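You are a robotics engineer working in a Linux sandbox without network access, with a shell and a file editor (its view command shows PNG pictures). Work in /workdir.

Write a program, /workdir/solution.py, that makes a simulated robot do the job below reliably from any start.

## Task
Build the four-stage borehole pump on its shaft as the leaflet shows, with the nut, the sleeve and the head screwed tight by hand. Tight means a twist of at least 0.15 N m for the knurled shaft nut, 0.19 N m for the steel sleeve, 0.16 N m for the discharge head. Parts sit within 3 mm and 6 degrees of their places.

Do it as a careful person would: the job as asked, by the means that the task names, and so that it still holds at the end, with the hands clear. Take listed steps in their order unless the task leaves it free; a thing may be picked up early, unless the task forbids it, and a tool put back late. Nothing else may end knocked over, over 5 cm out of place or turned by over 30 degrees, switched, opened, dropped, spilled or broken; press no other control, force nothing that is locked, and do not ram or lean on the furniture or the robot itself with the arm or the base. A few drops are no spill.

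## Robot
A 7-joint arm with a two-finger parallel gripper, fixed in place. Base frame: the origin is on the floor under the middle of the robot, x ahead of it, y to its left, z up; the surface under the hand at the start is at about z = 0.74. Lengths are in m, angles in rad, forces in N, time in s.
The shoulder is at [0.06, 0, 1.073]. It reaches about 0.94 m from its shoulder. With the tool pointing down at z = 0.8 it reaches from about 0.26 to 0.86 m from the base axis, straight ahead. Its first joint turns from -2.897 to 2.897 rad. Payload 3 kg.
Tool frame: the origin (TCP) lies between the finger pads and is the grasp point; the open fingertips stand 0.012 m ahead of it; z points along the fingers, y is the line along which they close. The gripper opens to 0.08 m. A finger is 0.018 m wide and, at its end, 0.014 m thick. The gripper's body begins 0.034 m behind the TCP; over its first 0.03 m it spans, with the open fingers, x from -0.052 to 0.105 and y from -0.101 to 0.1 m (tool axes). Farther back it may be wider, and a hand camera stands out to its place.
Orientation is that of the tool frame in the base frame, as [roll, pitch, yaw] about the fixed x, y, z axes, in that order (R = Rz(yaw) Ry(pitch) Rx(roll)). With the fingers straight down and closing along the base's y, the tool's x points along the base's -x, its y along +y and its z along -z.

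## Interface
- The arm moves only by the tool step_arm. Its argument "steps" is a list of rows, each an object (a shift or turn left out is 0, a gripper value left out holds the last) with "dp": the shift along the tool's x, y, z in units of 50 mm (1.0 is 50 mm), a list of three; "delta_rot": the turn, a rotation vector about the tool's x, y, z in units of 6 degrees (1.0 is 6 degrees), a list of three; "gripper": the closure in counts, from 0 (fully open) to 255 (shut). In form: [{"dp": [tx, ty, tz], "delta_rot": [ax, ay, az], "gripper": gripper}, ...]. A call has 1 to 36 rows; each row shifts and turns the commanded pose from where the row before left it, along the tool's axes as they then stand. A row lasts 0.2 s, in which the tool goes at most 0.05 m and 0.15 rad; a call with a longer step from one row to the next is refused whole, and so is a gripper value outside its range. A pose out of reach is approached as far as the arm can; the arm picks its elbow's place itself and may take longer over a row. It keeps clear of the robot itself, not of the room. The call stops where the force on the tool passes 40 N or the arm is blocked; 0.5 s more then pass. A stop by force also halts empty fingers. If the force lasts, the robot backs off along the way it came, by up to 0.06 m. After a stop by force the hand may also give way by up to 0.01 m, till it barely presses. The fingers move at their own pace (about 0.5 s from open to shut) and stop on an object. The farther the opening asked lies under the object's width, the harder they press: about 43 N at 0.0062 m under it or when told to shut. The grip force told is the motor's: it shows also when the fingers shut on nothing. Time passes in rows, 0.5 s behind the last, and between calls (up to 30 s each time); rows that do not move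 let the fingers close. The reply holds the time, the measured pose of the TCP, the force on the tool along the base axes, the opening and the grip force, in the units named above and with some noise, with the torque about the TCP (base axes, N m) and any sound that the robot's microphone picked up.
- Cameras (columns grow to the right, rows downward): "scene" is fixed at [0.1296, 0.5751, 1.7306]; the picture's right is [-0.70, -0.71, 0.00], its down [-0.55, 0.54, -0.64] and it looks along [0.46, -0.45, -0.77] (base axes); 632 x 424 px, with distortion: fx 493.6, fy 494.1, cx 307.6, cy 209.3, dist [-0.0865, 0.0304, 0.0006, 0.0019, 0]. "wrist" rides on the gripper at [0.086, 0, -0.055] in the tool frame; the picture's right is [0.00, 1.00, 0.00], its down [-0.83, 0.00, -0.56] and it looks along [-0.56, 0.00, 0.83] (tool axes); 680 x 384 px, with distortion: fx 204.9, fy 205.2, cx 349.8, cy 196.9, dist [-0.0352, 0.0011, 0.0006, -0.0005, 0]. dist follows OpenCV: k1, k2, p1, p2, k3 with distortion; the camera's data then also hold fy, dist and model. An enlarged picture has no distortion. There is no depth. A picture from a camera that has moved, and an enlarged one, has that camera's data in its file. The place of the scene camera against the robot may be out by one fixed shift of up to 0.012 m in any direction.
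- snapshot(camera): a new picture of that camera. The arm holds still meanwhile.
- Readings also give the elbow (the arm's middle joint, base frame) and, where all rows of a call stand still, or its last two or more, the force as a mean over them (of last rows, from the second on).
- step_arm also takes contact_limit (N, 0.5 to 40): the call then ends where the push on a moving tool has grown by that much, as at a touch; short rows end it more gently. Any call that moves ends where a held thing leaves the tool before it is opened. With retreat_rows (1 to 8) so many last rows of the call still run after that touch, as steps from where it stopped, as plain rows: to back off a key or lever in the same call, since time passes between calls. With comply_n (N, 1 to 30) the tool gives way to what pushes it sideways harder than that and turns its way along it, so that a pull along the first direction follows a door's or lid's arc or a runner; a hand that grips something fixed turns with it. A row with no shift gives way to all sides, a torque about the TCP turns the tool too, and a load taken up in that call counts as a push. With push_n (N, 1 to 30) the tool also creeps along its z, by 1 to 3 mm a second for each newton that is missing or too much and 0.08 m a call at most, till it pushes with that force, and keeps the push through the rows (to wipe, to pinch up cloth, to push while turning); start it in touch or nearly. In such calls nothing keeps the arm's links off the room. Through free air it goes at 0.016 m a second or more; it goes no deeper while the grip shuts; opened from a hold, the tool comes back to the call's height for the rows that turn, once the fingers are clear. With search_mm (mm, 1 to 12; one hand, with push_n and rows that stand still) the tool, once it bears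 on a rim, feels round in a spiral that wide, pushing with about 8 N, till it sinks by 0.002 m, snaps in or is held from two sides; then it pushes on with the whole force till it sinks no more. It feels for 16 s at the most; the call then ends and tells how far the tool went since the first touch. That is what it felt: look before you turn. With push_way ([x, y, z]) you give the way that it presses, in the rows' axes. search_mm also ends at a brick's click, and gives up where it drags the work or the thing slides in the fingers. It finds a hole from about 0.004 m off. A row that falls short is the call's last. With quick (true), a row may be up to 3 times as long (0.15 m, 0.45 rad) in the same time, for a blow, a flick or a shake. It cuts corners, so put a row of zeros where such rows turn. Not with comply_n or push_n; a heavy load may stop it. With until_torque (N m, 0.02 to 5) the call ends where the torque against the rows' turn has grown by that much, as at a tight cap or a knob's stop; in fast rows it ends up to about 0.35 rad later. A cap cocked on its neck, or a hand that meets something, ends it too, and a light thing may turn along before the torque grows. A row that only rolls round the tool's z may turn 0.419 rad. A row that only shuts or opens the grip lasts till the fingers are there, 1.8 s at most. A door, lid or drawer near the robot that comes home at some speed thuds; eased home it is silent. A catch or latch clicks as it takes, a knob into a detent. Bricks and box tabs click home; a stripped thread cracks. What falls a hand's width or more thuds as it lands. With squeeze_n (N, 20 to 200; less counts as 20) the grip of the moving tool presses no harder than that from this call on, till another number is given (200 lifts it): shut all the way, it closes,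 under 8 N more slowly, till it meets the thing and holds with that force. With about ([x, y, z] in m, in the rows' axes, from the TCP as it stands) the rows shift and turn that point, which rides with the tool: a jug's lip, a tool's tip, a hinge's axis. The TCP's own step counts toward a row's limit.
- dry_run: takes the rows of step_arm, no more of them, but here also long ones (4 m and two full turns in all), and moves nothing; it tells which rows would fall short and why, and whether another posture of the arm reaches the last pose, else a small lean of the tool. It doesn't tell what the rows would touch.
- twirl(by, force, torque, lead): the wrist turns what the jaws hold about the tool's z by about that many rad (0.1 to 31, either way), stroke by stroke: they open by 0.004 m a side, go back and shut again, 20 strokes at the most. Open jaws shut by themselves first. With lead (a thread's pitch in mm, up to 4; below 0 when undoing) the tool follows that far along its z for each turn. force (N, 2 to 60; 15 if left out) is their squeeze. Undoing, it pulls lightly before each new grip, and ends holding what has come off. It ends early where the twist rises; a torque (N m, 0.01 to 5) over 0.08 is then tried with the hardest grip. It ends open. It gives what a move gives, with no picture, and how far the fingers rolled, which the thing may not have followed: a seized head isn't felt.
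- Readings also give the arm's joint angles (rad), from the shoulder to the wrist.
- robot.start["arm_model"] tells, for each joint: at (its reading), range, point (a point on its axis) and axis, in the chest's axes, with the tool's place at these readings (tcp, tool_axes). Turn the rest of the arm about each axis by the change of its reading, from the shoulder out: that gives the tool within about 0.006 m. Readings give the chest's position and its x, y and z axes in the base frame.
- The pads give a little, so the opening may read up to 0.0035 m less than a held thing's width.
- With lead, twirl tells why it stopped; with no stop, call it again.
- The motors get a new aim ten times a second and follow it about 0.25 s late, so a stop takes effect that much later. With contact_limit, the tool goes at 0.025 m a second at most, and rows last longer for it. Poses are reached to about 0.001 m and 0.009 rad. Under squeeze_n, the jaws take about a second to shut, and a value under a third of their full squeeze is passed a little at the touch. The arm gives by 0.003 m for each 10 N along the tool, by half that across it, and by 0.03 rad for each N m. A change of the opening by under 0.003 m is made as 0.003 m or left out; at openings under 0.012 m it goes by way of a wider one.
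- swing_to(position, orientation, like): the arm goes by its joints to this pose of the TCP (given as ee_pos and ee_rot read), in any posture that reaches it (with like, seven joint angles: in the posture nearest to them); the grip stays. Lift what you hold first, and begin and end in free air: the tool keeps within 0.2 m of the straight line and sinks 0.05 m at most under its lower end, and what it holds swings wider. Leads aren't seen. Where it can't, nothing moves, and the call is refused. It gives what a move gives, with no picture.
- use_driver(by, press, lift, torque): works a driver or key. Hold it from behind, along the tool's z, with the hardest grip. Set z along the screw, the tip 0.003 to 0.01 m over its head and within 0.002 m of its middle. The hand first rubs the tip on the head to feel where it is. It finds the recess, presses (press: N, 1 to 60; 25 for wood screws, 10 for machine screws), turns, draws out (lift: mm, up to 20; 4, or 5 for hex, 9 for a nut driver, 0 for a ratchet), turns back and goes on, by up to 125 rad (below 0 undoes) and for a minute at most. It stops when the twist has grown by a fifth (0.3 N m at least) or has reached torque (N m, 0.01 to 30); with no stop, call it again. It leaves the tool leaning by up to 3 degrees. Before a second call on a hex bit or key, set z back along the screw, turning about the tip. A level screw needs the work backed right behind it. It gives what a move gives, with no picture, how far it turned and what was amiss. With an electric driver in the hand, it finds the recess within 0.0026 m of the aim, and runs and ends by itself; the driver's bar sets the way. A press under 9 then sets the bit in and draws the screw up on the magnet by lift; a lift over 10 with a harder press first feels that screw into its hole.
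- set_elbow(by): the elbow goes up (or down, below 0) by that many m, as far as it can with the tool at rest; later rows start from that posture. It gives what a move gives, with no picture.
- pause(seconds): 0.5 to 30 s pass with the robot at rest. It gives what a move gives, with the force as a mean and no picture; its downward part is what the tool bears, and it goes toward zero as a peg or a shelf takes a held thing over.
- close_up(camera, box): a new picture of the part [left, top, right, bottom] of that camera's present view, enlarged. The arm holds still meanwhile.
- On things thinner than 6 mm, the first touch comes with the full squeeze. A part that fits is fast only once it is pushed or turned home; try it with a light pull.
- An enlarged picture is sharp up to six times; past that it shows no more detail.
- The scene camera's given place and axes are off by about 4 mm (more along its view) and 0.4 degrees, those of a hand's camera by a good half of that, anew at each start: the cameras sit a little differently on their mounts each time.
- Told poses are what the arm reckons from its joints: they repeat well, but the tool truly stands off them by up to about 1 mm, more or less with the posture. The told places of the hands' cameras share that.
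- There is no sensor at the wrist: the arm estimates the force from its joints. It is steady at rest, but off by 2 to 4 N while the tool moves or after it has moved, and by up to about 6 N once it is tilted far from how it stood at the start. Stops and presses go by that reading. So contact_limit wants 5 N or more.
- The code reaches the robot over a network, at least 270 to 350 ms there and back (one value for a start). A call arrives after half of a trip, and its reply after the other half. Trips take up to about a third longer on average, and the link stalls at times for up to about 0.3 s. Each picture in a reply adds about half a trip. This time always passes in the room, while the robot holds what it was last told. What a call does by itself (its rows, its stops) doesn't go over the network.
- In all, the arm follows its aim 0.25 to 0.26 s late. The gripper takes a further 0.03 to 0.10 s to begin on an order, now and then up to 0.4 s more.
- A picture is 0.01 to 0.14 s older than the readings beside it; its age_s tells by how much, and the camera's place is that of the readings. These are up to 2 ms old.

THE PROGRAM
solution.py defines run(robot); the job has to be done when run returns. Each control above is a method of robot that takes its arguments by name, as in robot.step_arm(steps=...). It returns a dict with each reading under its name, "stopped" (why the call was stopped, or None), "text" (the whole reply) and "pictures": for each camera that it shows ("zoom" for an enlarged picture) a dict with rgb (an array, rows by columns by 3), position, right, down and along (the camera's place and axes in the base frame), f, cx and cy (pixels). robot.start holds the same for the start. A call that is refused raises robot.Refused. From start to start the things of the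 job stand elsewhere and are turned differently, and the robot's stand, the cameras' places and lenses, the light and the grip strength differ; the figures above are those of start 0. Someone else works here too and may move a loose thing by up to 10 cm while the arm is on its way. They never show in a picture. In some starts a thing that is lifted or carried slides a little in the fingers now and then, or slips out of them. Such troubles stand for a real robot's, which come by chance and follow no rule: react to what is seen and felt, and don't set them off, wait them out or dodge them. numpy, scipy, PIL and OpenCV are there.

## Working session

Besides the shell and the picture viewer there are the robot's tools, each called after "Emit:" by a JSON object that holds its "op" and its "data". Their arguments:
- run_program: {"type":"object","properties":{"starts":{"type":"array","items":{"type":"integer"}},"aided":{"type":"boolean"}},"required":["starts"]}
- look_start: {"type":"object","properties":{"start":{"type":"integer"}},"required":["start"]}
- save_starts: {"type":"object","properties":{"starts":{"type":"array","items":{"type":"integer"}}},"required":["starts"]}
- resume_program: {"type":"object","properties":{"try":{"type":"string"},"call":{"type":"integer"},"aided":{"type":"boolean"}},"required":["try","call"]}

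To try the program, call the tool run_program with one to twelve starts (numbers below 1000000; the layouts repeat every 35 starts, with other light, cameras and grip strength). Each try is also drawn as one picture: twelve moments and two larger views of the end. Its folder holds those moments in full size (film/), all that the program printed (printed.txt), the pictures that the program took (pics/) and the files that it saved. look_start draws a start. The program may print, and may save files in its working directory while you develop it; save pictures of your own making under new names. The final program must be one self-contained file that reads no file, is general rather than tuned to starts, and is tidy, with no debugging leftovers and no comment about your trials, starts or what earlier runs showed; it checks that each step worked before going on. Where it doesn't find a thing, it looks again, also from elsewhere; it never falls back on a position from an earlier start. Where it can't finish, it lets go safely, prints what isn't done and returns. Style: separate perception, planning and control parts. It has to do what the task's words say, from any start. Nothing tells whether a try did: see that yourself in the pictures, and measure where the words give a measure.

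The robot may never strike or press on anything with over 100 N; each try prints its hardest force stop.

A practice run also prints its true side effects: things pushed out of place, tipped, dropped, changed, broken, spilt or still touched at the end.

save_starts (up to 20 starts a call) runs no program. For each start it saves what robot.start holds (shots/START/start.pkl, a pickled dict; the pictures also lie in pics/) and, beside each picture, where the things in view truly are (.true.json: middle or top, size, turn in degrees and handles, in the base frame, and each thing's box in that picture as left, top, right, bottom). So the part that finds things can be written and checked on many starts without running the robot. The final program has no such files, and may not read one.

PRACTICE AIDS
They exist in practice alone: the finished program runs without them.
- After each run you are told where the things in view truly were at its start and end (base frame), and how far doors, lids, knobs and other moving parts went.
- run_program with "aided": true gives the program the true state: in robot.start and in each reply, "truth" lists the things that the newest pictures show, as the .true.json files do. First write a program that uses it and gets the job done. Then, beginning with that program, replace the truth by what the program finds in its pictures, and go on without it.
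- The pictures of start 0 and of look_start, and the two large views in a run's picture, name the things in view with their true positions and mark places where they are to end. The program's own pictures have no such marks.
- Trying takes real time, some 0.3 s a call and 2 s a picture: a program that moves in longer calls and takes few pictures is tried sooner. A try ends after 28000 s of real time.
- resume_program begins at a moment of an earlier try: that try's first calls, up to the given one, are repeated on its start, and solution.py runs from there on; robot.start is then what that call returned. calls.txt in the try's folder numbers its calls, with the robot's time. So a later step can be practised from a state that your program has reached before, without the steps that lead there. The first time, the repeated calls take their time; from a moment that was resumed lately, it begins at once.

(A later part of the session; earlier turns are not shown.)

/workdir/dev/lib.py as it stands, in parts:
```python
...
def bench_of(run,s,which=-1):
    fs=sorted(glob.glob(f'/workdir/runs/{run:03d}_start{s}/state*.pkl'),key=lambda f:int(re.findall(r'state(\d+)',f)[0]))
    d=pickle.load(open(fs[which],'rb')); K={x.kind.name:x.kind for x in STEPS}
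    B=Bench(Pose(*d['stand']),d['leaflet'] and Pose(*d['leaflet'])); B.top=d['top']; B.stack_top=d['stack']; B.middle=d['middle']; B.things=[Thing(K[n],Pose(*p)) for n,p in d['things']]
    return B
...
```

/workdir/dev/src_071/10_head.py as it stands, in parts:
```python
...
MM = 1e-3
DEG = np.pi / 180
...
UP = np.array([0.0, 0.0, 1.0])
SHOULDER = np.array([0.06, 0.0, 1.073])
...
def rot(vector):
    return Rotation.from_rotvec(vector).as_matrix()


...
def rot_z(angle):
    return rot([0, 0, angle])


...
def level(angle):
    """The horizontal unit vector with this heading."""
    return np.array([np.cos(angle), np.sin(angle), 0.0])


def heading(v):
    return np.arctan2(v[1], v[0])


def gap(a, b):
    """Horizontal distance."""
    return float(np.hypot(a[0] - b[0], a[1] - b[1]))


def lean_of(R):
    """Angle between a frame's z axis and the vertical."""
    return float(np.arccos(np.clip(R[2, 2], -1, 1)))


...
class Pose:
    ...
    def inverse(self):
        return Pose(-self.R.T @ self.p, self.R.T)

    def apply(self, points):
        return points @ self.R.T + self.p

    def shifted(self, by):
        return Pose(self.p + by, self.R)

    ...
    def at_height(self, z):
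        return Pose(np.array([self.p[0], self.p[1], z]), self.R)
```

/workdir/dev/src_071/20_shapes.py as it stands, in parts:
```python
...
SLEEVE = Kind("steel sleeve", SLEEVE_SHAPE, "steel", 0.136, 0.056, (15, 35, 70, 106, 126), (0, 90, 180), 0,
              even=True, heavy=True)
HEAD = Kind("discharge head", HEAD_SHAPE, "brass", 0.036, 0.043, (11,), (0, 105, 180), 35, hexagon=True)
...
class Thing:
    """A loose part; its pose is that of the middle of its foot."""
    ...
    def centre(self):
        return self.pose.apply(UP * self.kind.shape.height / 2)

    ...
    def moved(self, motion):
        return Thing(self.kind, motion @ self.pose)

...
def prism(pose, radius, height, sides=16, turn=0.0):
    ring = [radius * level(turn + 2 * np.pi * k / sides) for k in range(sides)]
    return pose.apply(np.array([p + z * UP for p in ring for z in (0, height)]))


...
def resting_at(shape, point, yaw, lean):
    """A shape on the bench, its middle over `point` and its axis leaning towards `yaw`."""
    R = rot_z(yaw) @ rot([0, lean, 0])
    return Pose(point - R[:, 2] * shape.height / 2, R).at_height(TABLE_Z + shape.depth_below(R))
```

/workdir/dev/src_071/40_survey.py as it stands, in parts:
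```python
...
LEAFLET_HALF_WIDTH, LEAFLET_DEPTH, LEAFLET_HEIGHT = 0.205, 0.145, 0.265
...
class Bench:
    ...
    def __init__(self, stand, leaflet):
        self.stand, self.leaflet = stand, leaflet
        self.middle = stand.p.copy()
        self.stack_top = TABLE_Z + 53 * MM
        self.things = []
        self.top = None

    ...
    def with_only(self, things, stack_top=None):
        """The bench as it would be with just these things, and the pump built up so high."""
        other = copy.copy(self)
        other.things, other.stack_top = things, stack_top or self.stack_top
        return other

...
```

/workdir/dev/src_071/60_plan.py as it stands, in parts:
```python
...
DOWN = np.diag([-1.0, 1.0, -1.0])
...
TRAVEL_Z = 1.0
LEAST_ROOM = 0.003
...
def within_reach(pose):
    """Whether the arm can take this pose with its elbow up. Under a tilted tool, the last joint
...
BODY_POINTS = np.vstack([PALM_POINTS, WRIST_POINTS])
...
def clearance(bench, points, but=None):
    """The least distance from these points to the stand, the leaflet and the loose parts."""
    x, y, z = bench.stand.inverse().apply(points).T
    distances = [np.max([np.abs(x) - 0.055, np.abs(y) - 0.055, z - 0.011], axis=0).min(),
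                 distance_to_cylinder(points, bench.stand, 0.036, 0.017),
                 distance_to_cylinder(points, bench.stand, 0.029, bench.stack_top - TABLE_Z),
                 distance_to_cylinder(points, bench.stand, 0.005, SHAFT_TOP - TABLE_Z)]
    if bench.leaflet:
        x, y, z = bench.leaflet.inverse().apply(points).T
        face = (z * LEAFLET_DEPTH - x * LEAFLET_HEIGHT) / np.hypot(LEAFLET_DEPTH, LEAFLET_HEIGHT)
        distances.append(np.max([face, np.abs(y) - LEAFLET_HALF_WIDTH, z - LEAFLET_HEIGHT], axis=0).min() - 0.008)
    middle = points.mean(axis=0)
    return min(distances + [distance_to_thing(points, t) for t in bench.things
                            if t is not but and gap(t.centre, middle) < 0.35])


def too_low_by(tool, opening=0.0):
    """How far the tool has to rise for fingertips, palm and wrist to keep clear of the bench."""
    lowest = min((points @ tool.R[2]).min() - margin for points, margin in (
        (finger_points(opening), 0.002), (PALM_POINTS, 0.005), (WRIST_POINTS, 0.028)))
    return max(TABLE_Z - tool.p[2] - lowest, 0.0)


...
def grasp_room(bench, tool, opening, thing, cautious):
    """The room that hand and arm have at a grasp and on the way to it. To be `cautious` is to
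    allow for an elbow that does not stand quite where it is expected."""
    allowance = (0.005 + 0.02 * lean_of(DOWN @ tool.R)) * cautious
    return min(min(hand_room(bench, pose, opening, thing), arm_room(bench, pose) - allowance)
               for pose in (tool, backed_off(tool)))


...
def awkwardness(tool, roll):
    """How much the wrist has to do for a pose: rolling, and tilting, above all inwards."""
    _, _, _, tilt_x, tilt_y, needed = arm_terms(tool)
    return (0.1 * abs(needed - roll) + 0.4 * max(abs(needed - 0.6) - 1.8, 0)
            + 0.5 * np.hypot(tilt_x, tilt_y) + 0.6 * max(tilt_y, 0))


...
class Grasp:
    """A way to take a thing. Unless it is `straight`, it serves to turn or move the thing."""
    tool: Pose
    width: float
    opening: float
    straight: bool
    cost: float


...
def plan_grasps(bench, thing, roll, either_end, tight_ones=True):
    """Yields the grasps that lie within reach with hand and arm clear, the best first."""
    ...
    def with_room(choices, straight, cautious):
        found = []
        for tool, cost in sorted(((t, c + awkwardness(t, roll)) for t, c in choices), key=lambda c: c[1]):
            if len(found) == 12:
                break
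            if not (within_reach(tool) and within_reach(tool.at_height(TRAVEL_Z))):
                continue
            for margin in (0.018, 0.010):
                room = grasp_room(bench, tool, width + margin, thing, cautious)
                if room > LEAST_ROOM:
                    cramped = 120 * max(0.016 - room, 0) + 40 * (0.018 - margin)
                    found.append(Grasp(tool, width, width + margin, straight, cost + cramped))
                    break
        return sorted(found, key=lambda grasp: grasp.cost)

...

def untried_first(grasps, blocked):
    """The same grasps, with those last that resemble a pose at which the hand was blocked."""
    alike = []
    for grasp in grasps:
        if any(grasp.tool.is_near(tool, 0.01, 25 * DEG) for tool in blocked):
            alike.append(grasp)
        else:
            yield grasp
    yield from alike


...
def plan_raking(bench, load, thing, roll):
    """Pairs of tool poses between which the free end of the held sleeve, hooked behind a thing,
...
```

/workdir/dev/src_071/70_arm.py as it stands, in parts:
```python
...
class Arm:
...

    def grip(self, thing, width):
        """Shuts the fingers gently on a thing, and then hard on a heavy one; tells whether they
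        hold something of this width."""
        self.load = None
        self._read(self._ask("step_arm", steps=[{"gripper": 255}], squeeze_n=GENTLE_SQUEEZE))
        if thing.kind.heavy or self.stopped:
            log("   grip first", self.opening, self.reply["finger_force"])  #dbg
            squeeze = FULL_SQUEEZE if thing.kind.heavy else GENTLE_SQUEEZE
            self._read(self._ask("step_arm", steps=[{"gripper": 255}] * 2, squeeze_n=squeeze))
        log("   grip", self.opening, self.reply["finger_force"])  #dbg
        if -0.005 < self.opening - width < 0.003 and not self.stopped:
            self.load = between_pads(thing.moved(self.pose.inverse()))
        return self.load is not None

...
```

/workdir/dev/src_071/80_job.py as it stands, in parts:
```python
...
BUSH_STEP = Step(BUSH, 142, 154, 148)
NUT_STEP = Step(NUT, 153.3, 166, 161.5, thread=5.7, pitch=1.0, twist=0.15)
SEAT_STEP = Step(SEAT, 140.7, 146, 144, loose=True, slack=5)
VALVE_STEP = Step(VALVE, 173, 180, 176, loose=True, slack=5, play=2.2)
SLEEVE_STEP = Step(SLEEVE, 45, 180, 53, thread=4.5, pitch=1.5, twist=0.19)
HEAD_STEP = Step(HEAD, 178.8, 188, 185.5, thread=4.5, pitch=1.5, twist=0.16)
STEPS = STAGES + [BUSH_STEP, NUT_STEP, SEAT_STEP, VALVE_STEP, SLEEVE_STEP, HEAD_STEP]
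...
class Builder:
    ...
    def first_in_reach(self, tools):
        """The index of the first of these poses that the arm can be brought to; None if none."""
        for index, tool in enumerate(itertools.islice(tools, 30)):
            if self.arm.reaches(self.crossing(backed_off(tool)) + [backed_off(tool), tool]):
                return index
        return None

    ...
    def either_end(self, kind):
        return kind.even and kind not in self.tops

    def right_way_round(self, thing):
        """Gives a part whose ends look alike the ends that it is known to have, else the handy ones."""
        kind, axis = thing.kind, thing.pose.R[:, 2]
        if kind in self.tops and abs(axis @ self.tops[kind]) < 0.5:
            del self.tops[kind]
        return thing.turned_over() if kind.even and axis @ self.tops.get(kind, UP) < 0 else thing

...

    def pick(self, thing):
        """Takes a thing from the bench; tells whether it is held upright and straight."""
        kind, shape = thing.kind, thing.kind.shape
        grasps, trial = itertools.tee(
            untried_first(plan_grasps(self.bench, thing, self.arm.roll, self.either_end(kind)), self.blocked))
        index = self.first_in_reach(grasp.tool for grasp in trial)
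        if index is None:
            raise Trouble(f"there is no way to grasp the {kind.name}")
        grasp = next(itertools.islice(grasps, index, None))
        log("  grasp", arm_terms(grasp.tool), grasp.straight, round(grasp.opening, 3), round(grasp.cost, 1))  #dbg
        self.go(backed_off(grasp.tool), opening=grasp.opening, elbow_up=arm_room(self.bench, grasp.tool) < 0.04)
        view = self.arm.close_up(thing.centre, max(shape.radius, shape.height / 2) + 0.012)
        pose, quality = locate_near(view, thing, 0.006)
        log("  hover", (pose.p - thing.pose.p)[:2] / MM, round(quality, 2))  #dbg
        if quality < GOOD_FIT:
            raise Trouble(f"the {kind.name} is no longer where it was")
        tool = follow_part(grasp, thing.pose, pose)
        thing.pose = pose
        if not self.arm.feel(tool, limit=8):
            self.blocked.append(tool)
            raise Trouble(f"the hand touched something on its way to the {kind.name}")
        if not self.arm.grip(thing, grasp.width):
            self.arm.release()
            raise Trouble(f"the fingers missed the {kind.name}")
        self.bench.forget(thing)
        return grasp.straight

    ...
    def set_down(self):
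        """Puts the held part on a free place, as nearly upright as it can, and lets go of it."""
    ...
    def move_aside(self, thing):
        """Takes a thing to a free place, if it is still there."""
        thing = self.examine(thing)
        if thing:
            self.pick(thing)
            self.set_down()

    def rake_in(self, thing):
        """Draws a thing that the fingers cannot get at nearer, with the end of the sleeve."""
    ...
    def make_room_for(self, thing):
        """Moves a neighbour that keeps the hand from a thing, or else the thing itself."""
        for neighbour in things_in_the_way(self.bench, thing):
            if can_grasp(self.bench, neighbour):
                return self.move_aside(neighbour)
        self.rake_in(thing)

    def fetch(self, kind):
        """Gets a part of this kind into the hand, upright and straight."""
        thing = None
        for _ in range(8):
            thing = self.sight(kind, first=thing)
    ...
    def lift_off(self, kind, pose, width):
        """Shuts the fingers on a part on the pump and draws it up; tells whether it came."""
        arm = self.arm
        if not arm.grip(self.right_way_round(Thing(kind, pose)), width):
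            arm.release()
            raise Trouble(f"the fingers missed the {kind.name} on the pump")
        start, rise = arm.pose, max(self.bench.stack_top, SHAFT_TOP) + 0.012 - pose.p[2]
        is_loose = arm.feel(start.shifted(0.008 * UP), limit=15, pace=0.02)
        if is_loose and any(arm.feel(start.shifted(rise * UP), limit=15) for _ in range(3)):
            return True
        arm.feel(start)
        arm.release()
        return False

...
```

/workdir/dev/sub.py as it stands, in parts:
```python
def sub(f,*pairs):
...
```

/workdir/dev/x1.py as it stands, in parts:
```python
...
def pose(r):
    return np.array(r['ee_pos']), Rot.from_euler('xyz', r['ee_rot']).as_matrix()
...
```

```bash
cd /workdir && cat dev/src/50_measure.py; cat dev/sub.py; cat dev/exp/rake.py
```

```text
# ======================================================================================
# Perception: exact poses from enlarged pictures
# ======================================================================================

GOOD_FIT, SURE_FIT = 0.6, 0.8
NO_SHIFT = np.zeros((1, 3))


def fit_quality(views, shape, pose):
    return float(np.mean([edge_scores(v, shape, pose, NO_SHIFT, 1.5)[0] for v in views]))


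def best_shifts(view, shape, poses, shifts, blur):
    """Each pose at its best shift, the best of them first."""
    scored = []
    for pose in poses:
        scores = edge_scores(view, shape, pose, shifts, blur)
        scored.append((scores.max(), pose.shifted(shifts[scores.argmax()])))
    return [pose for _, pose in sorted(scored, key=lambda s: -s[0])]


def refine(view, shape, guesses, spread, axes=np.eye(3), pivot=None, widths=SEARCH_WIDTHS):
    """Fits the shape, starting from each guess; returns the best pose and its quality.
    `spread` holds three shifts along and three turns about `axes`, through `pivot`."""
    results = []
    for guess in guesses:
        frame = Pose(guess.apply(UP * shape.height / 2) if pivot is None else pivot, axes)
        local = frame.inverse() @ guess

        def place(numbers):
            return frame @ Pose(numbers[:3], rot(numbers[3:])) @ local

        pose = place(fit_edges([view], shape, place, np.zeros(6), np.maximum(spread, 1e-6), widths))
        results.append((pose, fit_quality([view], shape, pose)))
    return max(results, key=lambda r: r[1])


def turned(pose, angles):
    return [pose @ Pose(np.zeros(3), rot_z(a)) for a in angles]


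def locate_stand(view, rough):
    """The stand's pose near a rough place, and the quality of the fit."""
    step = 2.5 / view.scale_at(rough)
    guesses = best_shifts(view, STAND_SHAPE, turned(standing_at(rough), np.arange(0, 90, 5) * DEG),
                          square_grid(0.025, step), 2.5)
    return refine(view, STAND_SHAPE, guesses[:2], [0.003, 0.003, 0, 0, 0, 0.05])


def calibrate(overviews, tip_views, stand):
    """From views evenly spread round the stand: its exact pose, how the camera sits on the
    hand, and the quality of the fit in the worst overview."""
    views = overviews + tip_views

    def place(numbers):
        for view in views:
            view.set_mount(numbers[3:])
        return standing_at(numbers, numbers[2])

    place(np.zeros(9))
    seen = [best_shifts(view, STAND_SHAPE, [stand], square_grid(0.016, 0.0008), 2.5)[0].p for view in overviews]
    middle = np.mean(seen, axis=0)
    shift = np.mean([(middle - point) @ view.told.R for view, point in zip(overviews, seen)], axis=0)
    numbers = [*middle[:2], heading(stand.R[:, 0]), *shift, 0, 0, 0]
    for used, widths in ((overviews, (12, 8, 5, 3)), (views, (12, 8, 5, 3, 2.5))):
        numbers = fit_edges(used, STAND_SHAPE, place, numbers, [0.005, 0.005, 0.05, *[0.003] * 3, *[0.004] * 3], widths)
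    stand = place(numbers)
    return stand, numbers[3:], min(fit_quality([view], STAND_SHAPE, stand) for view in overviews)


def locate_shaft(views, stand):
    """The shaft's axis, from close views all round its tip, and the quality of the fit.
    The pose's x axis points to a corner of the shaft's hexagon."""
    poses, shifts = turned(stand, np.arange(0, 60, 4) * DEG), square_grid(0.003, 0.0002)
    fits = [refine(view, SHAFT_SHAPE, best_shifts(view, SHAFT_SHAPE, poses, shifts, 2.0)[:3],
                   [0.001, 0.001, 0, 0, 0, 0.1], widths=(4, 3, 2.5)) for view in views]
    corner = np.mean([quality * np.exp(6j * heading(pose.R[:, 0])) for pose, quality in fits])
    return standing_at(np.mean([pose.p for pose, _ in fits], axis=0), np.angle(corner) / 6), abs(corner)


def spun(kind, poses):
    """These poses, with each turn of the part's hexagon if it has one."""
    return [p for pose in poses for p in turned(pose, np.arange(-30, 30, 10) * DEG if kind.hexagon else [0])]


def locate_near(view, thing, reach):
    """The thing's pose within `reach` of where it is believed to be, and the fit's quality."""
    kind, middle = thing.kind, Pose(thing.centre)
    shifts = square_grid(reach, max(2.5 / view.scale_at(thing.centre), reach / 50))
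    swings = [0] if thing.on_end else np.arange(-9, 10, 3) * DEG
    poses = [pose @ middle.inverse() @ thing.pose for pose in turned(middle, swings)]
    guesses = best_shifts(view, kind.shape, spun(kind, poses), shifts, 2.5)[:3]
    return refine(view, kind.shape, guesses, [0.003, 0.003, 0, 0, 0, 0.1 * (kind.hexagon or not thing.on_end)])


def locate_resting(view, kind, point, lean, reach):
    """The pose of a part that rests near a point at this lean, whichever way it points."""
    shape = kind.shape
    yaws = [0] if lean in (0, 180) else np.arange(0, 180 if kind.even else 360, 10) * DEG
    poses = [resting_at(shape, point, yaw, lean * DEG) for yaw in yaws]
    if len(poses) > 1:
        poses = best_shifts(view, shape, poses, square_grid(reach, 5 / view.scale_at(point)), 4.0)[:4]
        reach = 0.003
    return max((locate_near(view, Thing(kind, pose), reach) for pose in poses), key=lambda fit: fit[1])


def recognise(view, believed, kinds, reach):
    """What is really near a thing's believed place: a part of one of these kinds, standing or
    tipped over. None if nothing fits."""
    def judged(kind, pose, quality):
        thing = Thing(kind, pose)
        if thing.upright and kind.top_mark:
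            quality = min(quality, fit_quality([view], kind.top_mark, pose) + 0.1)
        return thing, quality - 0.06 * (not thing.on_end)

    def at_rest(kind, lean):
        ray = believed.centre - view.pose.p
        middle = resting_at(kind.shape, believed.centre, 0, lean * DEG).apply(UP * kind.shape.height / 2)
        point = view.pose.p + ray * (middle[2] - view.pose.p[2]) / ray[2]
        return judged(kind, *locate_resting(view, kind, point, lean, reach))

    fits = [judged(believed.kind, *locate_near(view, believed, reach))]
    for on_end, kind in itertools.product((True, False), kinds):
        fits += [at_rest(kind, lean) for lean in kind.rests
                 if (lean % 180 == 0) == on_end and not (kind.even and lean == 180)]
        if max(quality for _, quality in fits) > SURE_FIT:
            break
    thing, quality = max(fits, key=lambda fit: fit[1])
    log("  look", thing.kind.name, thing.centre, (thing.centre - believed.centre)[:2] / MM, round(lean_of(thing.pose.R) / DEG), [round(q, 2) for _, q in fits])  #dbg
    return thing if quality > GOOD_FIT else None


def locate_in_hand(view, tool, thing):
    """The pose of a held thing, which may have slid between the pads, and the fit's quality.
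    It is taken to have pivoted too only where that fits clearly better."""
    shape, local = thing.kind.shape, tool.inverse() @ thing.pose
    shifts = square_grid(0.012, 0.0007)[:, [0, 2, 1]] @ tool.R.T

    def fit(guesses, play):
        spread = [0.002, 0.0007, 0.002, 0.004, play, 0.04 * thing.kind.hexagon]
        pose, _ = refine(view, shape, guesses, spread, tool.R, tool.p)
        sight = unit(pose.apply(shape.height * UP) - view.pose.p)
        depths = [pose.shifted(depth * sight) for depth in np.arange(-4, 5) * MM]
        return refine(view, shape, depths, spread, tool.R, tool.p, widths=(2,))

    slid = fit([thing.pose] + best_shifts(view, shape, [thing.pose], shifts, 3.0), 0.01)
    poses = [tool @ Pose(np.zeros(3), rot([0, a, 0])) @ local for a in np.arange(-24, 25, 4) * DEG]
    pivoted = fit(best_shifts(view, shape, poses, shifts, 3.0)[:3], 0.03)
    return pivoted if pivoted[1] > slid[1] + 0.05 else (steadied(view, tool, thing, slid[0]), slid[1])


def steadied(view, tool, thing, pose):
    """One picture tells a thing's distance poorly, the more so the smaller it is. This moves a
    held thing's fitted pose along the line of sight, towards where its weight would take it."""
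    shape = thing.kind.shape
    sight, across = unit(pose.apply(shape.height * UP) - view.pose.p), unit(np.cross(tool.R[:, 1], UP))
    miss = np.clip(((pose @ thing.pose.inverse()).apply(tool.p) - tool.p) @ across, -0.005, 0.005)
    slant = sight @ across
    return pose.shifted(-sight * miss * slant / (slant ** 2 + (shape.radius / 0.03) ** 2))


def locate_on_pump(view, kind, axis, slack, lowest, highest):
    """The pose of a part within `slack` of the pump's axis, its foot between two heights, and
    the quality of the fit. With slack, it is taken to hang askew where that fits clearly better."""
    shape = kind.shape
    heights = np.arange(0, highest - lowest, 0.0007)[:, None] * UP
    shifts = (heights[:, None] + square_grid(slack, 0.001)).reshape(-1, 3)

    def fit(poses, lean):
        sideways = max(slack / 2, 0.0003)
        pose, quality = refine(view, shape, best_shifts(view, shape, poses, shifts, 2.0)[:2],
                               [sideways, sideways, 0.002, lean, lean, 0.05 if kind.hexagon else 0])
        return pose, quality * (pose.p[2] > lowest)

    foot = axis.at_height(lowest)
    straight = fit(turned(foot, np.arange(0, 60 if kind is HEAD else 1, 6) * DEG), 0.02)
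    if not slack or straight[1] > SURE_FIT:
        return straight
    askew = fit([Pose(foot.p, rot(9 * DEG * level(way))) for way in np.arange(0, 360, 45) * DEG], 0.1)
    return askew if askew[1] > straight[1] + 0.04 and lean_of(askew[0].R) > 5 * DEG else straight
def sub(f,*pairs):
    f='/workdir/dev/src/'+f; s=open(f).read()
    for a,b in pairs:
        if isinstance(a,tuple):
            i=s.index(a[0]); j=s.index(a[1],i) if a[1] else len(s); s=s[:i]+b+s[j:]
        else:
            assert a in s,a
            s=s.replace(a,b)
    open(f,'w').write(s)
def experiment(b):
    for kind in (IMPELLER, VALVE, BOWL, HEAD, IMPELLER):
        try:
            GUARD[1] = 0
            t = b.examine(max(b.candidates(kind), key=lambda t: gap(t.centre, SHOULDER)))
            r0 = t.centre.copy(); before = list(b.bench.things)
            b.rake_in(t)
            t = min(b.candidates(kind), key=lambda t: gap(t.centre, r0))
            t = b.sight(kind, first=t)
            print("RAKED", kind.name, r0, t.centre, round(gap(r0, SHOULDER) - gap(t.centre, SHOULDER), 3), t.upright)
        except Trouble as e:
            print("RAKED", kind.name, e); b.empty_hand()
```

```bash
cd /workdir && nproc && cat > /tmp/foot.py <<'E'
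exec(open('/workdir/dev/lib.py').read())
import multiprocessing as mp, collections
BS=[(72,s) for s in range(210,222)]+[(71,s) for s in range(55,65)]
def case(i):
    rng=np.random.default_rng(i)
    B=bench_of(*BS[i%len(BS)],0)
    st=[STEPS[4],STEPS[5],BUSH_STEP,NUT_STEP,SEAT_STEP,VALVE_STEP,SLEEVE_STEP,HEAD_STEP][(i//len(BS))%8]
    k=st.kind; L=B.leaflet
    lean=[r for r in k.rests if r%180][-1] if rng.random()<0.8 else rng.choice([0,180])
    yaw=heading(L.R[:,1])+rng.uniform(-60,60)*DEG+np.pi*rng.integers(2)
    t=Thing(k,resting_at(k.shape,L.apply(np.array([-0.1,rng.uniform(-.2,.2),0])),yaw,lean*DEG))
    pts=np.vstack([prism(t.pose@Pose(z*UP),r,0,24) for r,z in k.shape.profile])
    x,y,z=L.inverse().apply(pts).T
    t=t.moved(Pose(L.R[:,0]*(z*LEAFLET_DEPTH/LEAFLET_HEIGHT-x).min()))
    B=B.with_only([t],max(s.top for s in STEPS[:STEPS.index(st)]))
    g=next(plan_grasps(B,t,0.0,k.even),None)
    held = Thing(SLEEVE, Pose(SLEEVE.grip_height * UP, DOWN))
    how='grasp' if g else 'rake' if k not in(SLEEVE,HEAD) and plan_raking(B,held,t,0.0) else 'NONE'
    return k.name,lean%180>0,how,gap(t.centre,SHOULDER),L.inverse().apply(t.centre)[1],i
if __name__=='__main__':
    with mp.Pool() as p: R=p.map(case,range(int(sys.argv[1])),4)
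    C=collections.defaultdict(collections.Counter)
    for n,l,h,r,y,i in R: C[n,bool(l)][h]+=1
    for k in sorted(C): print(k,dict(C[k]))
    r=np.array([x[3] for x in R]); ok=np.array([x[2]!='NONE' for x in R]); y=np.abs([x[4] for x in R])
    for a in np.arange(.76,1.0,.02):
        m=(r>=a)&(r<a+.02)
        if m.any(): print(round(a,2),m.sum(),round(ok[m].mean(),2), 'behind pump',(m&(y<.08)).sum(),round(ok[m&(y<.08)].mean(),2) if (m&(y<.08)).any() else '')
    pickle.dump(R,open('/tmp/foot.pkl','wb'))
E
export OMP_NUM_THREADS=1 OPENBLAS_NUM_THREADS=1; time python3 /tmp/foot.py 352
```

```text
2
('check valve', False) {'NONE': 6, 'grasp': 3}
('check valve', True) {'NONE': 35}
('diffuser bowl', False) {'grasp': 9, 'NONE': 2}
('diffuser bowl', True) {'NONE': 33}
('discharge head', False) {'grasp': 7, 'NONE': 2}
('discharge head', True) {'NONE': 35}
('shaft bush', False) {'NONE': 9}
('shaft bush', True) {'NONE': 35}
('shaft nut', False) {'NONE': 10}
('shaft nut', True) {'NONE': 34}
('stage impeller', False) {'NONE': 6, 'grasp': 8}
('stage impeller', True) {'NONE': 30}
('steel sleeve', False) {'grasp': 12}
('steel sleeve', True) {'grasp': 24, 'NONE': 8}
('valve seat', False) {'NONE': 4, 'grasp': 8}
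('valve seat', True) {'NONE': 31, 'grasp': 1}
0.76 34 0.24 behind pump 16 0.31
0.78 44 0.23 behind pump 18 0.28
0.8 46 0.35 behind pump 9 0.33
0.82 52 0.29 behind pump 22 0.32
0.84 49 0.1 behind pump 27 0.19
0.86 49 0.12 behind pump 26 0.12
0.88 29 0.1 behind pump 11 0.0
0.9 13 0.0 behind pump 0 
0.92 1 0.0 behind pump 0 
0.94 1 0.0 behind pump 0 
real	3m49.184s
user	7m33.024s
sys	0m0.179s
```

```bash
cd /workdir && cat > /tmp/lf.py <<'E'
exec(open('/workdir/dev/lib.py').read())
T={210:(0.99,0.138,-85),211:(0.656,0.734,-47),212:(0.933,0.046,-91),213:(0.942,0.015,-101),214:(.705,.725,-42),215:(0.9,0.532,-43),216:(0.576,-0.719,-134),217:(0.965,-0.109,-101),218:(0.958,-0.072,-92),219:(0.783,0.596,-44),220:(0.592,0.805,-49),221:(0.677,0.735,-34)}
for s,(x,y,a) in T.items():
    L=bench_of(72,s,0).leaflet
    print(s,(L.inverse().apply(np.array([x,y,.74]))/MM).round(1),round(heading(L.R[:,0])/DEG-90-a,1))
E
python3 /tmp/lf.py; sed -n 1,200p dev/build.py; cat dev/exp/near.py; cat dev/dbg.py | head -70
```

```text
210 [97.3 -6.7  0. ] -1.4
211 [101.6  -0.6   0. ] -2.0
212 [103.2   0.7   0. ] -0.2
213 [104.8   3.7   0. ] -1.5
214 [103.1   3.1   0. ] -3.7
215 [105.8   4.6   0. ] -2.4
216 [98.4 -3.3  0. ] -3.3
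217 [101.4  -0.7   0. ] -1.5
218 [105.6   5.    0. ] 1.9
219 [101.2  -3.3   0. ] -1.5
220 [104.2   1.8   0. ] -0.0
221 [117.    1.1   0. ] 0.3
# build.py final | dev [run step [experiment.py]]
import sys,glob,base64,zlib,pickle
src=''.join(open(f).read() for f in sorted(glob.glob('/workdir/dev/src/*.py')))
if sys.argv[1]=='final':
    src=''.join(l for l in src.splitlines(True) if not l.rstrip().endswith('#dbg'))
else:
    src+=open('/workdir/dev/dbg.py').read()
    if len(sys.argv)>2:
        d=glob.glob('/workdir/runs/%03d_start%s'%(int(sys.argv[2].split(':')[0]),(sys.argv[2].split(':')+['*'])[1]))[0]; f=(glob.glob(d+'/state%02d.pkl'%int(sys.argv[3]))+glob.glob(d+'/state%03d.pkl'%int(sys.argv[3])))[0]
        b=open(f,'rb').read(); print(d,'call',pickle.loads(b)['call'])
        src+='STATE=%r\nFIRST=%d\n'%(base64.b64encode(zlib.compress(b)),int(sys.argv[3]))
        if len(sys.argv)>4: src+=open(sys.argv[4]).read()
    else: src+='STATE=None\n'
compile(src,'solution.py','exec'); open('/workdir/solution.py','w').write(src)
def experiment(b):
    arm = b.arm
    away = heading(b.bench.stand.p - SHOULDER)
    jobs = [(NUT, -0.45, 0.285), (BOWL, -0.1, 0.265), (BUSH, 0.15, 0.25), (HEAD, 0.45, 0.30)]
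    for kind, turn, r in jobs:
        GUARD[0] = GUARD[1]
        thing = b.sight(kind)
        target = Thing(kind, standing_at(tool_pose(turn, r, TABLE_Z).p, 0.0))
        g = next(g for g in plan_grasps(b.bench.with_only([target]), target, 0.0, kind.even))
        rel = target.pose.inverse() @ g.tool
        for extra in (0, 60, -60, 120, -120):
            tool = thing.pose @ Pose(np.zeros(3), rot_z(60 * DEG * round((heading(thing.centre - SHOULDER) - turn - heading(thing.pose.R[:, 0])) / (60 * DEG)) + extra * DEG)) @ rel
            if within_reach(tool) and grasp_room(b.bench, tool, g.opening, thing, True) > 0.003: break
        else:
            print("no grasp for", kind.name); continue
        b.go(backed_off(tool), opening=g.opening)
        arm.feel(tool); arm.grip(thing, g.width); b.bench.forget(thing)
        b.go(g.tool.shifted(0.025 * UP)); arm.feel(g.tool.shifted(-0.001 * UP)); arm.release(); arm.move(backed_off(arm.pose), 0.4)
        log("PUT", kind.name, target.centre, arm.joints)
    b.bench.things = [t for t in b.bench.things if t.kind is not BOWL]
    b.surveys = 0
    b.survey()
    b.survey()
    for kind, turn, r in jobs:
        GUARD[0] = GUARD[1]
        log("FETCH", kind.name)
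        b.bench.things = [t for t in b.bench.things if t.kind is not BOWL or gap(t.centre, SHOULDER) < 0.33 or kind is not BOWL]
        try:
            b.fetch(kind); b.set_down()
        except Trouble as t:
            log("TROUBLE", t); b.empty_hand()
    b.withdraw()


import pickle, traceback
np.set_printoptions(precision=4, suppress=True, linewidth=200)
CALLS = [0, 0.0, 0]; GUARD = [0, 0]
_survey = Builder.survey
def _counted_survey(self, *a, **k):
    GUARD[1] += 1; return _survey(self, *a, **k)
Builder.survey = _counted_survey
def log(*a):
    print("[%d %.0f p%d]" % tuple(CALLS), *[np.round(x, 2 if np.abs(x).max() > 1.3 else 4) if isinstance(x, (np.ndarray, np.floating)) else x for x in a])
class Counted:
    def __init__(s, r): s._r = r; s.start = r.start; s.Refused = r.Refused
    def __getattr__(s, n):
        def f(**k):
            CALLS[0] += 1
            if GUARD[1] > 4 + GUARD[0]: raise RuntimeError("guard")
            r = getattr(s._r, n)(**k)
            CALLS[1] = r.get("time_s", CALLS[1]); CALLS[2] += len(r.get("pictures") or ())
            return r
        return f
def checkpoint(b, number):
    if number != getattr(b, '_last', None): GUARD[0] = GUARD[1]
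    b._last = number
    B = b.bench; pp = lambda p: p and (p.p, p.R)
    pickle.dump(dict(mount=b.arm.mount, axis=pp(b.axis), stand=pp(B.stand), leaflet=pp(B.leaflet), top=B.top, stack=B.stack_top, middle=B.middle,
                     things=[(t.kind.name, pp(t.pose)) for t in B.things], call=CALLS[0], done=b.done, tops={k.name: v for k, v in b.tops.items()}, undo=[STEPS.index(x) for x in b.to_undo]), open("state%03d.pkl" % CALLS[0], "wb"))
    log("STEP", number, STEPS[number].kind.name if number < len(STEPS) else "", b.arm.reply["joint angles"])
def restore(b, d):
    K = {s.kind.name: s.kind for s in STEPS}
    b.arm.mount = d["mount"]; b.axis = Pose(*d["axis"]); b.bench = B = Bench(Pose(*d["stand"]), d["leaflet"] and Pose(*d["leaflet"]))
    b.done = d.get("done", FIRST); b.tops = {K[n]: v for n, v in d.get("tops", {}).items()}; b.to_undo = [STEPS[i] for i in d.get("undo", [])]; B.top = d["top"]; B.stack_top = d["stack"]; B.middle = d["middle"]; B.things = [Thing(K[n], Pose(*p)) for n, p in d["things"]]
_run = run
def run(robot):
    try:
        if STATE:
            import base64, zlib
            d = pickle.loads(zlib.decompress(base64.b64decode(STATE))); CALLS[0] = d["call"]
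            b = Builder(Counted(robot)); restore(b, d)
            if "experiment" in globals(): experiment(b)
            else:
                b.assemble()
                b.arm.move(b.arm.pose.at_height(1.08))
        else: _run(Counted(robot))
    except Exception:
        print(traceback.format_exc()[-1200:])
    print("END", CALLS, " " * 2000)
```

```bash
cd /workdir && cat > /tmp/foot2.py <<'E'
exec(open('/workdir/dev/lib.py').read())
import multiprocessing as mp, collections
BS=[(72,s) for s in range(210,222)]+[(71,s) for s in range(55,65)]
def surface(t): return np.vstack([prism(t.pose@Pose(z*UP),r,0) for r,z in t.kind.shape.profile])
def make(i):
    rng=np.random.default_rng(i)
    B=bench_of(*BS[i%len(BS)],0)
    st=[STEPS[4],STEPS[5],BUSH_STEP,NUT_STEP,SEAT_STEP,VALVE_STEP,SLEEVE_STEP,HEAD_STEP][(i//len(BS))%8]
    k=st.kind; L=B.leaflet
    lean=[r for r in k.rests if r%180][-1] if rng.random()<0.8 else rng.choice([0,180])
    yaw=heading(L.R[:,1])+rng.uniform(-60,60)*DEG+np.pi*rng.integers(2)
    t=Thing(k,resting_at(k.shape,L.apply(np.array([-0.1,rng.uniform(-.2,.2),0])),yaw,lean*DEG))
    x,y,z=L.inverse().apply(surface(t)).T
    t=t.moved(Pose(L.R[:,0]*(z*LEAFLET_DEPTH/LEAFLET_HEIGHT-x).min()))
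    return B.with_only([t],max(s.top for s in STEPS[:STEPS.index(st)])),t,lean
def pinches(B,t,why):
    S=surface(t); snug=B.with_only(B.things); snug.leaflet=B.leaflet.shifted(0.009*B.leaflet.R[:,0])
    out=[]
    for swing,lean,spin in itertools.product(range(-45,46,15),range(10,71,10),(0,180)):
        R=rot_z(heading(t.centre-SHOULDER)+swing*DEG)@rot([0,-lean*DEG,0])@rot_z(spin*DEG)@DOWN
        y=(S-t.centre)@R[:,1]; opening=np.ptp(y)+0.012
        tool=Pose(t.centre+R[:,1]*(y.max()+y.min())/2-0.010*R[:,2],R)
        lift=too_low_by(tool,opening); tool=tool.shifted(lift*UP)
        if opening>0.08: why['wide']+=1; continue
        if lift>max(0.5*(S[:,2].max()-t.centre[2]),0.003): why['low']+=1; continue
        if not(within_reach(tool) and within_reach(tool.at_height(TRAVEL_Z))): why['reach']+=1; continue
        room=min(grasp_room(snug,tool,opening,t,True),clearance(B,tool.apply(BODY_POINTS),but=t))
        if room<LEAST_ROOM: why['room']+=1; continue
        out.append((awkwardness(tool,0)+120*max(0.012-room,0),swing,lean,spin,tool,opening))
    return sorted(out,key=lambda o:o[0])
def case(i):
    B,t,lean=make(i); why=collections.Counter()
    P=pinches(B,t,why)
    how='pinch' if P else 'NONE'
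    return t.kind.name,lean%180>0,how,gap(t.centre,SHOULDER),B.leaflet.inverse().apply(t.centre)[1],i,dict(why),P and P[0][1:4]
if __name__=='__main__':
    with mp.Pool() as p: R=p.map(case,range(int(sys.argv[1])),4)
    C=collections.defaultdict(collections.Counter)
    for x in R: C[x[0],bool(x[1])][x[2]]+=1
    for k in sorted(C): print(k,dict(C[k]))
    r=np.array([x[3] for x in R]); ok=np.array([x[2]!='NONE' for x in R]); y=np.abs([x[4] for x in R])
    for a in np.arange(.76,1.0,.02):
        m=(r>=a)&(r<a+.02)
        if m.any(): print(round(a,2),m.sum(),round(ok[m].mean(),2), 'behind pump',(m&(y<.08)).sum(),round(ok[m&(y<.08)].mean(),2) if (m&(y<.08)).any() else '')
    print(collections.Counter(x[7][1:] for x in R if x[7]))
    for x in [x for x in R if x[2]=='NONE' and 'sleeve' not in x[0]][::4][:25]: print(x[0],x[1],round(x[3],3),round(x[4],3),x[6])
E
export OMP_NUM_THREADS=1 OPENBLAS_NUM_THREADS=1; time python3 /tmp/foot2.py 352
```

```text
('check valve', False) {'NONE': 4, 'pinch': 5}
('check valve', True) {'pinch': 13, 'NONE': 22}
('diffuser bowl', False) {'pinch': 10, 'NONE': 1}
('diffuser bowl', True) {'pinch': 26, 'NONE': 7}
('discharge head', False) {'pinch': 6, 'NONE': 3}
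('discharge head', True) {'pinch': 24, 'NONE': 11}
('shaft bush', False) {'NONE': 9}
('shaft bush', True) {'pinch': 6, 'NONE': 29}
('shaft nut', False) {'NONE': 7, 'pinch': 3}
('shaft nut', True) {'NONE': 24, 'pinch': 10}
('stage impeller', False) {'NONE': 6, 'pinch': 8}
('stage impeller', True) {'pinch': 19, 'NONE': 11}
('steel sleeve', False) {'pinch': 8, 'NONE': 4}
('steel sleeve', True) {'NONE': 29, 'pinch': 3}
('valve seat', False) {'NONE': 7, 'pinch': 5}
('valve seat', True) {'pinch': 30, 'NONE': 2}
0.76 36 0.72 behind pump 16 0.69
0.78 43 0.63 behind pump 18 0.56
0.8 46 0.59 behind pump 9 0.33
0.82 53 0.64 behind pump 22 0.59
0.84 49 0.53 behind pump 27 0.48
0.86 49 0.29 behind pump 26 0.19
0.88 29 0.14 behind pump 11 0.0
0.9 13 0.0 behind pump 0 
0.92 1 0.0 behind pump 0 
0.94 1 0.0 behind pump 0 
Counter({(20, 0): 62, (10, 0): 52, (30, 0): 44, (40, 180): 5, (70, 180): 5, (40, 0): 4, (70, 0): 3, (50, 180): 1})
stage impeller True 0.768 -0.163 {'room': 41, 'low': 35, 'reach': 22}
stage impeller True 0.877 -0.189 {'reach': 53, 'low': 35, 'room': 10}
stage impeller True 0.91 -0.167 {'reach': 63, 'low': 35}
diffuser bowl True 0.885 0.054 {'reach': 59, 'low': 28, 'room': 11}
shaft bush False 0.769 0.049 {'room': 26, 'low': 63, 'reach': 9}
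shaft bush True 0.777 0.189 {'room': 39, 'low': 42, 'reach': 17}
shaft bush True 0.869 0.031 {'reach': 45, 'low': 42, 'room': 11}
shaft bush True 0.872 -0.117 {'reach': 45, 'low': 42, 'room': 11}
shaft bush True 0.895 -0.085 {'reach': 56, 'low': 42}
shaft nut False 0.84 0.05 {'reach': 23, 'low': 63, 'room': 12}
shaft nut True 0.874 0.054 {'reach': 48, 'low': 42, 'room': 8}
shaft nut True 0.869 0.038 {'reach': 45, 'low': 42, 'room': 11}
shaft nut True 0.889 0.154 {'reach': 54, 'low': 42, 'room': 2}
valve seat True 0.845 -0.067 {'reach': 33, 'room': 37, 'low': 28}
valve seat False 0.859 -0.06 {'reach': 45, 'low': 35, 'room': 18}
check valve False 0.793 -0.056 {'room': 40, 'low': 42, 'reach': 16}
check valve True 0.875 0.099 {'reach': 48, 'low': 42, 'room': 8}
check valve True 0.865 -0.037 {'reach': 41, 'low': 42, 'room': 15}
discharge head True 0.818 -0.136 {'room': 48, 'low': 28, 'reach': 22}
stage impeller True 0.875 0.041 {'reach': 52, 'low': 35, 'room': 11}
stage impeller True 0.909 -0.162 {'reach': 63, 'low': 35}
diffuser bowl True 0.894 0.161 {'reach': 66, 'low': 28, 'room': 4}
shaft bush True 0.863 -0.156 {'reach': 41, 'low': 42, 'room': 15}
shaft bush False 0.839 -0.079 {'reach': 23, 'low': 63, 'room': 12}
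shaft bush False 0.868 -0.081 {'reach': 33, 'low': 63, 'room': 2}
real	0m13.099s
user	0m25.344s
sys	0m0.103s
```

```bash
cd /workdir && python3 - <<'E'
s=open('/tmp/foot2.py').read()
s=s.replace("B.leaflet.shifted(0.009*","B.leaflet.shifted(0.012*")
s=s.replace("for swing,lean,spin in itertools.product(range(-45,46,15),range(10,71,10),(0,180)):","for swing,lean,spin,short in itertools.product(range(-40,41,10),range(10,66,5),(0,180),(0,0.25,0.5)):")
s=s.replace("-0.010*R[:,2],R)","-0.012*R[:,2]-short*t.kind.shape.radius*level(heading(R[:,2])),R)")
s=s.replace("out.append((awkwardness(tool,0)+120*max(0.012-room,0),swing,lean,spin,tool,opening))","out.append((awkwardness(tool,0)+120*max(0.012-room,0)+6*short,swing,lean,spin,short,tool,opening))")
s=s.replace("P and P[0][1:4]","P and P[0][1:5]").replace("x[7][1:] for","x[7][3] for")
s=s.replace("max(0.5*(S[:,2].max()-t.centre[2]),0.003)","S[:,2].max()-t.centre[2]-0.003")
open('/tmp/foot2.py','w').write(s)
E
export OMP_NUM_THREADS=1 OPENBLAS_NUM_THREADS=1; time python3 /tmp/foot2.py 352
```

```text
('check valve', False) {'pinch': 7, 'NONE': 2}
('check valve', True) {'pinch': 24, 'NONE': 11}
('diffuser bowl', False) {'pinch': 10, 'NONE': 1}
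('diffuser bowl', True) {'pinch': 31, 'NONE': 2}
('discharge head', False) {'pinch': 7, 'NONE': 2}
('discharge head', True) {'pinch': 29, 'NONE': 6}
('shaft bush', False) {'pinch': 5, 'NONE': 4}
('shaft bush', True) {'pinch': 25, 'NONE': 10}
('shaft nut', False) {'pinch': 7, 'NONE': 3}
('shaft nut', True) {'NONE': 9, 'pinch': 25}
('stage impeller', False) {'pinch': 12, 'NONE': 2}
('stage impeller', True) {'pinch': 25, 'NONE': 5}
('steel sleeve', False) {'pinch': 9, 'NONE': 3}
('steel sleeve', True) {'NONE': 28, 'pinch': 4}
('valve seat', False) {'NONE': 4, 'pinch': 8}
('valve seat', True) {'pinch': 31, 'NONE': 1}
0.76 36 0.92 behind pump 16 0.94
0.78 43 0.88 behind pump 18 1.0
0.8 46 0.83 behind pump 9 0.67
0.82 53 0.87 behind pump 22 0.86
0.84 49 0.76 behind pump 27 0.67
0.86 49 0.57 behind pump 26 0.38
0.88 29 0.52 behind pump 11 0.27
0.9 13 0.23 behind pump 0 
0.92 1 0.0 behind pump 0 
0.94 1 0.0 behind pump 0 
Counter({0: 230, 0.25: 18, 0.5: 11})
stage impeller False 0.898 -0.086 {'reach': 416, 'low': 216, 'room': 16}
shaft bush True 0.876 0.049 {'reach': 313, 'low': 270, 'room': 65}
shaft bush False 0.879 -0.073 {'reach': 311, 'low': 297, 'room': 40}
shaft nut False 0.905 0.192 {'reach': 378, 'low': 270}
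valve seat False 0.896 -0.15 {'reach': 455, 'low': 135, 'room': 58}
check valve True 0.906 0.192 {'reach': 459, 'low': 189}
discharge head False 0.892 -0.084 {'reach': 428, 'low': 135, 'room': 85}
stage impeller True 0.85 -0.078 {'reach': 248, 'room': 265, 'low': 135}
diffuser bowl True 0.909 -0.108 {'reach': 526, 'low': 108, 'room': 14}
shaft bush True 0.842 -0.037 {'reach': 180, 'room': 198, 'low': 270}
shaft bush True 0.884 0.037 {'reach': 342, 'low': 270, 'room': 36}
shaft nut False 0.75 0.033 {'room': 258, 'low': 270, 'reach': 120}
valve seat True 0.871 0.084 {'reach': 317, 'room': 250, 'low': 81}
check valve True 0.823 -0.146 {'reach': 152, 'room': 307, 'low': 189}
check valve True 0.898 -0.09 {'reach': 444, 'low': 189, 'room': 15}
discharge head True 0.889 -0.049 {'reach': 405, 'room': 162, 'low': 81}
real	1m48.342s
user	3m32.803s
sys	0m0.100s
```

```bash
cd /workdir && python3 - <<'E'
exec(open('dev/sub.py').read())
sub('40_survey.py',("""        self.middle = stand.p.copy()
""","""        self.leaflet_margin = 8 * MM
        self.middle = stand.p.copy()
"""))
sub('60_plan.py',("""        distances.append(np.max([face, np.abs(y) - LEAFLET_HALF_WIDTH, z - LEAFLET_HEIGHT], axis=0).min() - 0.008)
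""","""        distances.append(np.max([face, np.abs(y) - LEAFLET_HALF_WIDTH, z - LEAFLET_HEIGHT], axis=0).min()
                         - bench.leaflet_margin)
"""),
('''    """A way to take a thing. Unless it is `straight`, it serves to turn or move the thing."""
    tool: Pose
    width: float
''','''    """A way to take a thing. Unless it is `straight`, it serves to turn or move the thing.
    `widths` are the least and the most that the shut fingers may then stand apart."""
    tool: Pose
    widths: tuple
'''),
("found.append(Grasp(tool, width, width + margin, straight, cost + cramped))","found.append(Grasp(tool, (width, width), width + margin, straight, cost + cramped))"),
('''def untried_first(''','''def plan_pinches(bench, thing, roll):
    """Grasps that take a thing by the fingertips whichever way it lies, the best first. The hand
    leans outwards, and the fingers may go as near to the leaflet as the thing is."""
    outline, snug, found = thing.outline(), copy.copy(bench), []
    snug.leaflet_margin -= np.clip(LEAST_ROOM - clearance(bench.with_only([]), outline), 0, 0.024)
    for swing, lean, spin, short in itertools.product(range(-40, 41, 10), range(10, 61, 5), (0, 180), (0, 0.25, 0.5)):
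        frame = rot_z(heading(thing.centre - SHOULDER) + swing * DEG)
        R = frame @ rot([0, -lean * DEG, 0]) @ rot_z(spin * DEG) @ DOWN
        tool = Pose(thing.centre - short * thing.kind.shape.radius * frame[:, 0] - 0.012 * R[:, 2], R)
        width = np.ptp(outline @ R[:, 1])
        opening = width + 0.012
        lift = too_low_by(tool, opening)
        tool = tool.shifted(lift * UP)
        if (opening < 0.08 and lift < outline[:, 2].max() - thing.centre[2] - 0.003
                and within_reach(tool) and within_reach(tool.at_height(TRAVEL_Z))):
            room = min(grasp_room(snug, tool, opening, thing, True), clearance(bench, tool.apply(BODY_POINTS), thing))
            if room > LEAST_ROOM:
                cost = awkwardness(tool, roll) + 6 * short + 40 * width + 120 * max(0.012 - room, 0)
                found.append(Grasp(tool, (0.01, width), opening, False, cost))
    return sorted(found, key=lambda grasp: grasp.cost)


def untried_first('''))
sub('70_arm.py',('''    def grip(self, thing, width):
        """Shuts the fingers gently on a thing, and then hard on a heavy one; tells whether they
        hold something of this width."""''','''    def grip(self, thing, widths):
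        """Shuts the fingers gently on a thing, and then hard on a heavy one; tells whether they
        hold something of a width between these two."""'''),
("        if -0.005 < self.opening - width < 0.003 and not self.stopped:","        if widths[0] - 0.005 < self.opening < widths[1] + 0.003 and not self.stopped:"))
sub('80_job.py',
(("    def pick(self, thing):","        index = self.first_in_reach(grasp.tool"),'''    def pick(self, thing, grasps=None):
        """Takes a thing from the bench, by one of these grasps if any are given; tells whether
        it is held upright and straight."""
        kind, shape = thing.kind, thing.kind.shape
        grasps = grasps or plan_grasps(self.bench, thing, self.arm.roll, self.either_end(kind))
        grasps, trial = itertools.tee(untried_first(grasps, self.blocked))
'''),
("self.arm.grip(thing, grasp.width)","self.arm.grip(thing, grasp.widths)"),
("arm.grip(self.right_way_round(Thing(kind, pose)), width)","arm.grip(self.right_way_round(Thing(kind, pose)), (width, width))"),
("""                return self.move_aside(neighbour)
        self.rake_in(thing)
""","""                return self.move_aside(neighbour)
        pinches = plan_pinches(self.bench, thing, self.arm.roll)
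        if self.first_in_reach(pinch.tool for pinch in pinches) is None:
            return self.rake_in(thing)
        self.pick(thing, pinches)
        self.set_down()
"""))
s=open('/tmp/foot2.py').read()
s=s.replace("P=pinches(B,t,why)","P=plan_pinches(B,t,0.0)").replace("P and P[0][1:5]","P and (0,0,0,round(lean_of(DOWN@P[0].tool.R)/DEG))")
open('/tmp/foot2.py','w').write(s)
E
export OMP_NUM_THREADS=1 OPENBLAS_NUM_THREADS=1; time python3 /tmp/foot2.py 352 | head -30; python3 dev/build.py dev 72:214 268; grep -c . runs/072_start214/calls.txt; grep -n "close_up" runs/072_start214/calls.txt | tail -8
```

```text
('check valve', False) {'pinch': 7, 'NONE': 2}
('check valve', True) {'pinch': 25, 'NONE': 10}
('diffuser bowl', False) {'pinch': 10, 'NONE': 1}
('diffuser bowl', True) {'pinch': 31, 'NONE': 2}
('discharge head', False) {'pinch': 7, 'NONE': 2}
('discharge head', True) {'pinch': 29, 'NONE': 6}
('shaft bush', False) {'pinch': 6, 'NONE': 3}
('shaft bush', True) {'pinch': 25, 'NONE': 10}
('shaft nut', False) {'pinch': 7, 'NONE': 3}
('shaft nut', True) {'NONE': 9, 'pinch': 25}
('stage impeller', False) {'pinch': 12, 'NONE': 2}
('stage impeller', True) {'pinch': 24, 'NONE': 6}
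('steel sleeve', False) {'pinch': 9, 'NONE': 3}
('steel sleeve', True) {'NONE': 28, 'pinch': 4}
('valve seat', False) {'NONE': 4, 'pinch': 8}
('valve seat', True) {'pinch': 31, 'NONE': 1}
0.76 36 0.92 behind pump 16 0.94
0.78 43 0.88 behind pump 18 1.0
0.8 46 0.83 behind pump 9 0.67
0.82 53 0.87 behind pump 22 0.86
0.84 49 0.76 behind pump 27 0.67
0.86 49 0.61 behind pump 26 0.38
0.88 29 0.48 behind pump 11 0.18
0.9 13 0.23 behind pump 0 
0.92 1 0.0 behind pump 0 
0.94 1 0.0 behind pump 0 
Counter({20: 55, 15: 49, 10: 42, 30: 41, 25: 21, 45: 14, 40: 12, 35: 10, 60: 8, 50: 7, 55: 1})
stage impeller False 0.898 -0.086 {}
shaft bush True 0.748 -0.159 {}
shaft bush True 0.895 -0.085 {}
/workdir/runs/072_start214 call 268
282
233:233 411.6 s close_up
238:238 418.6 s close_up
259:259 459.1 s close_up
261:261 460.8 s close_up
268:268 473.0 s close_up
272:272 490.4 s close_up
276:276 506.6 s close_up
282:282 524.4 s close_up
real	2m1.528s
user	3m56.693s
sys	0m0.202s
```

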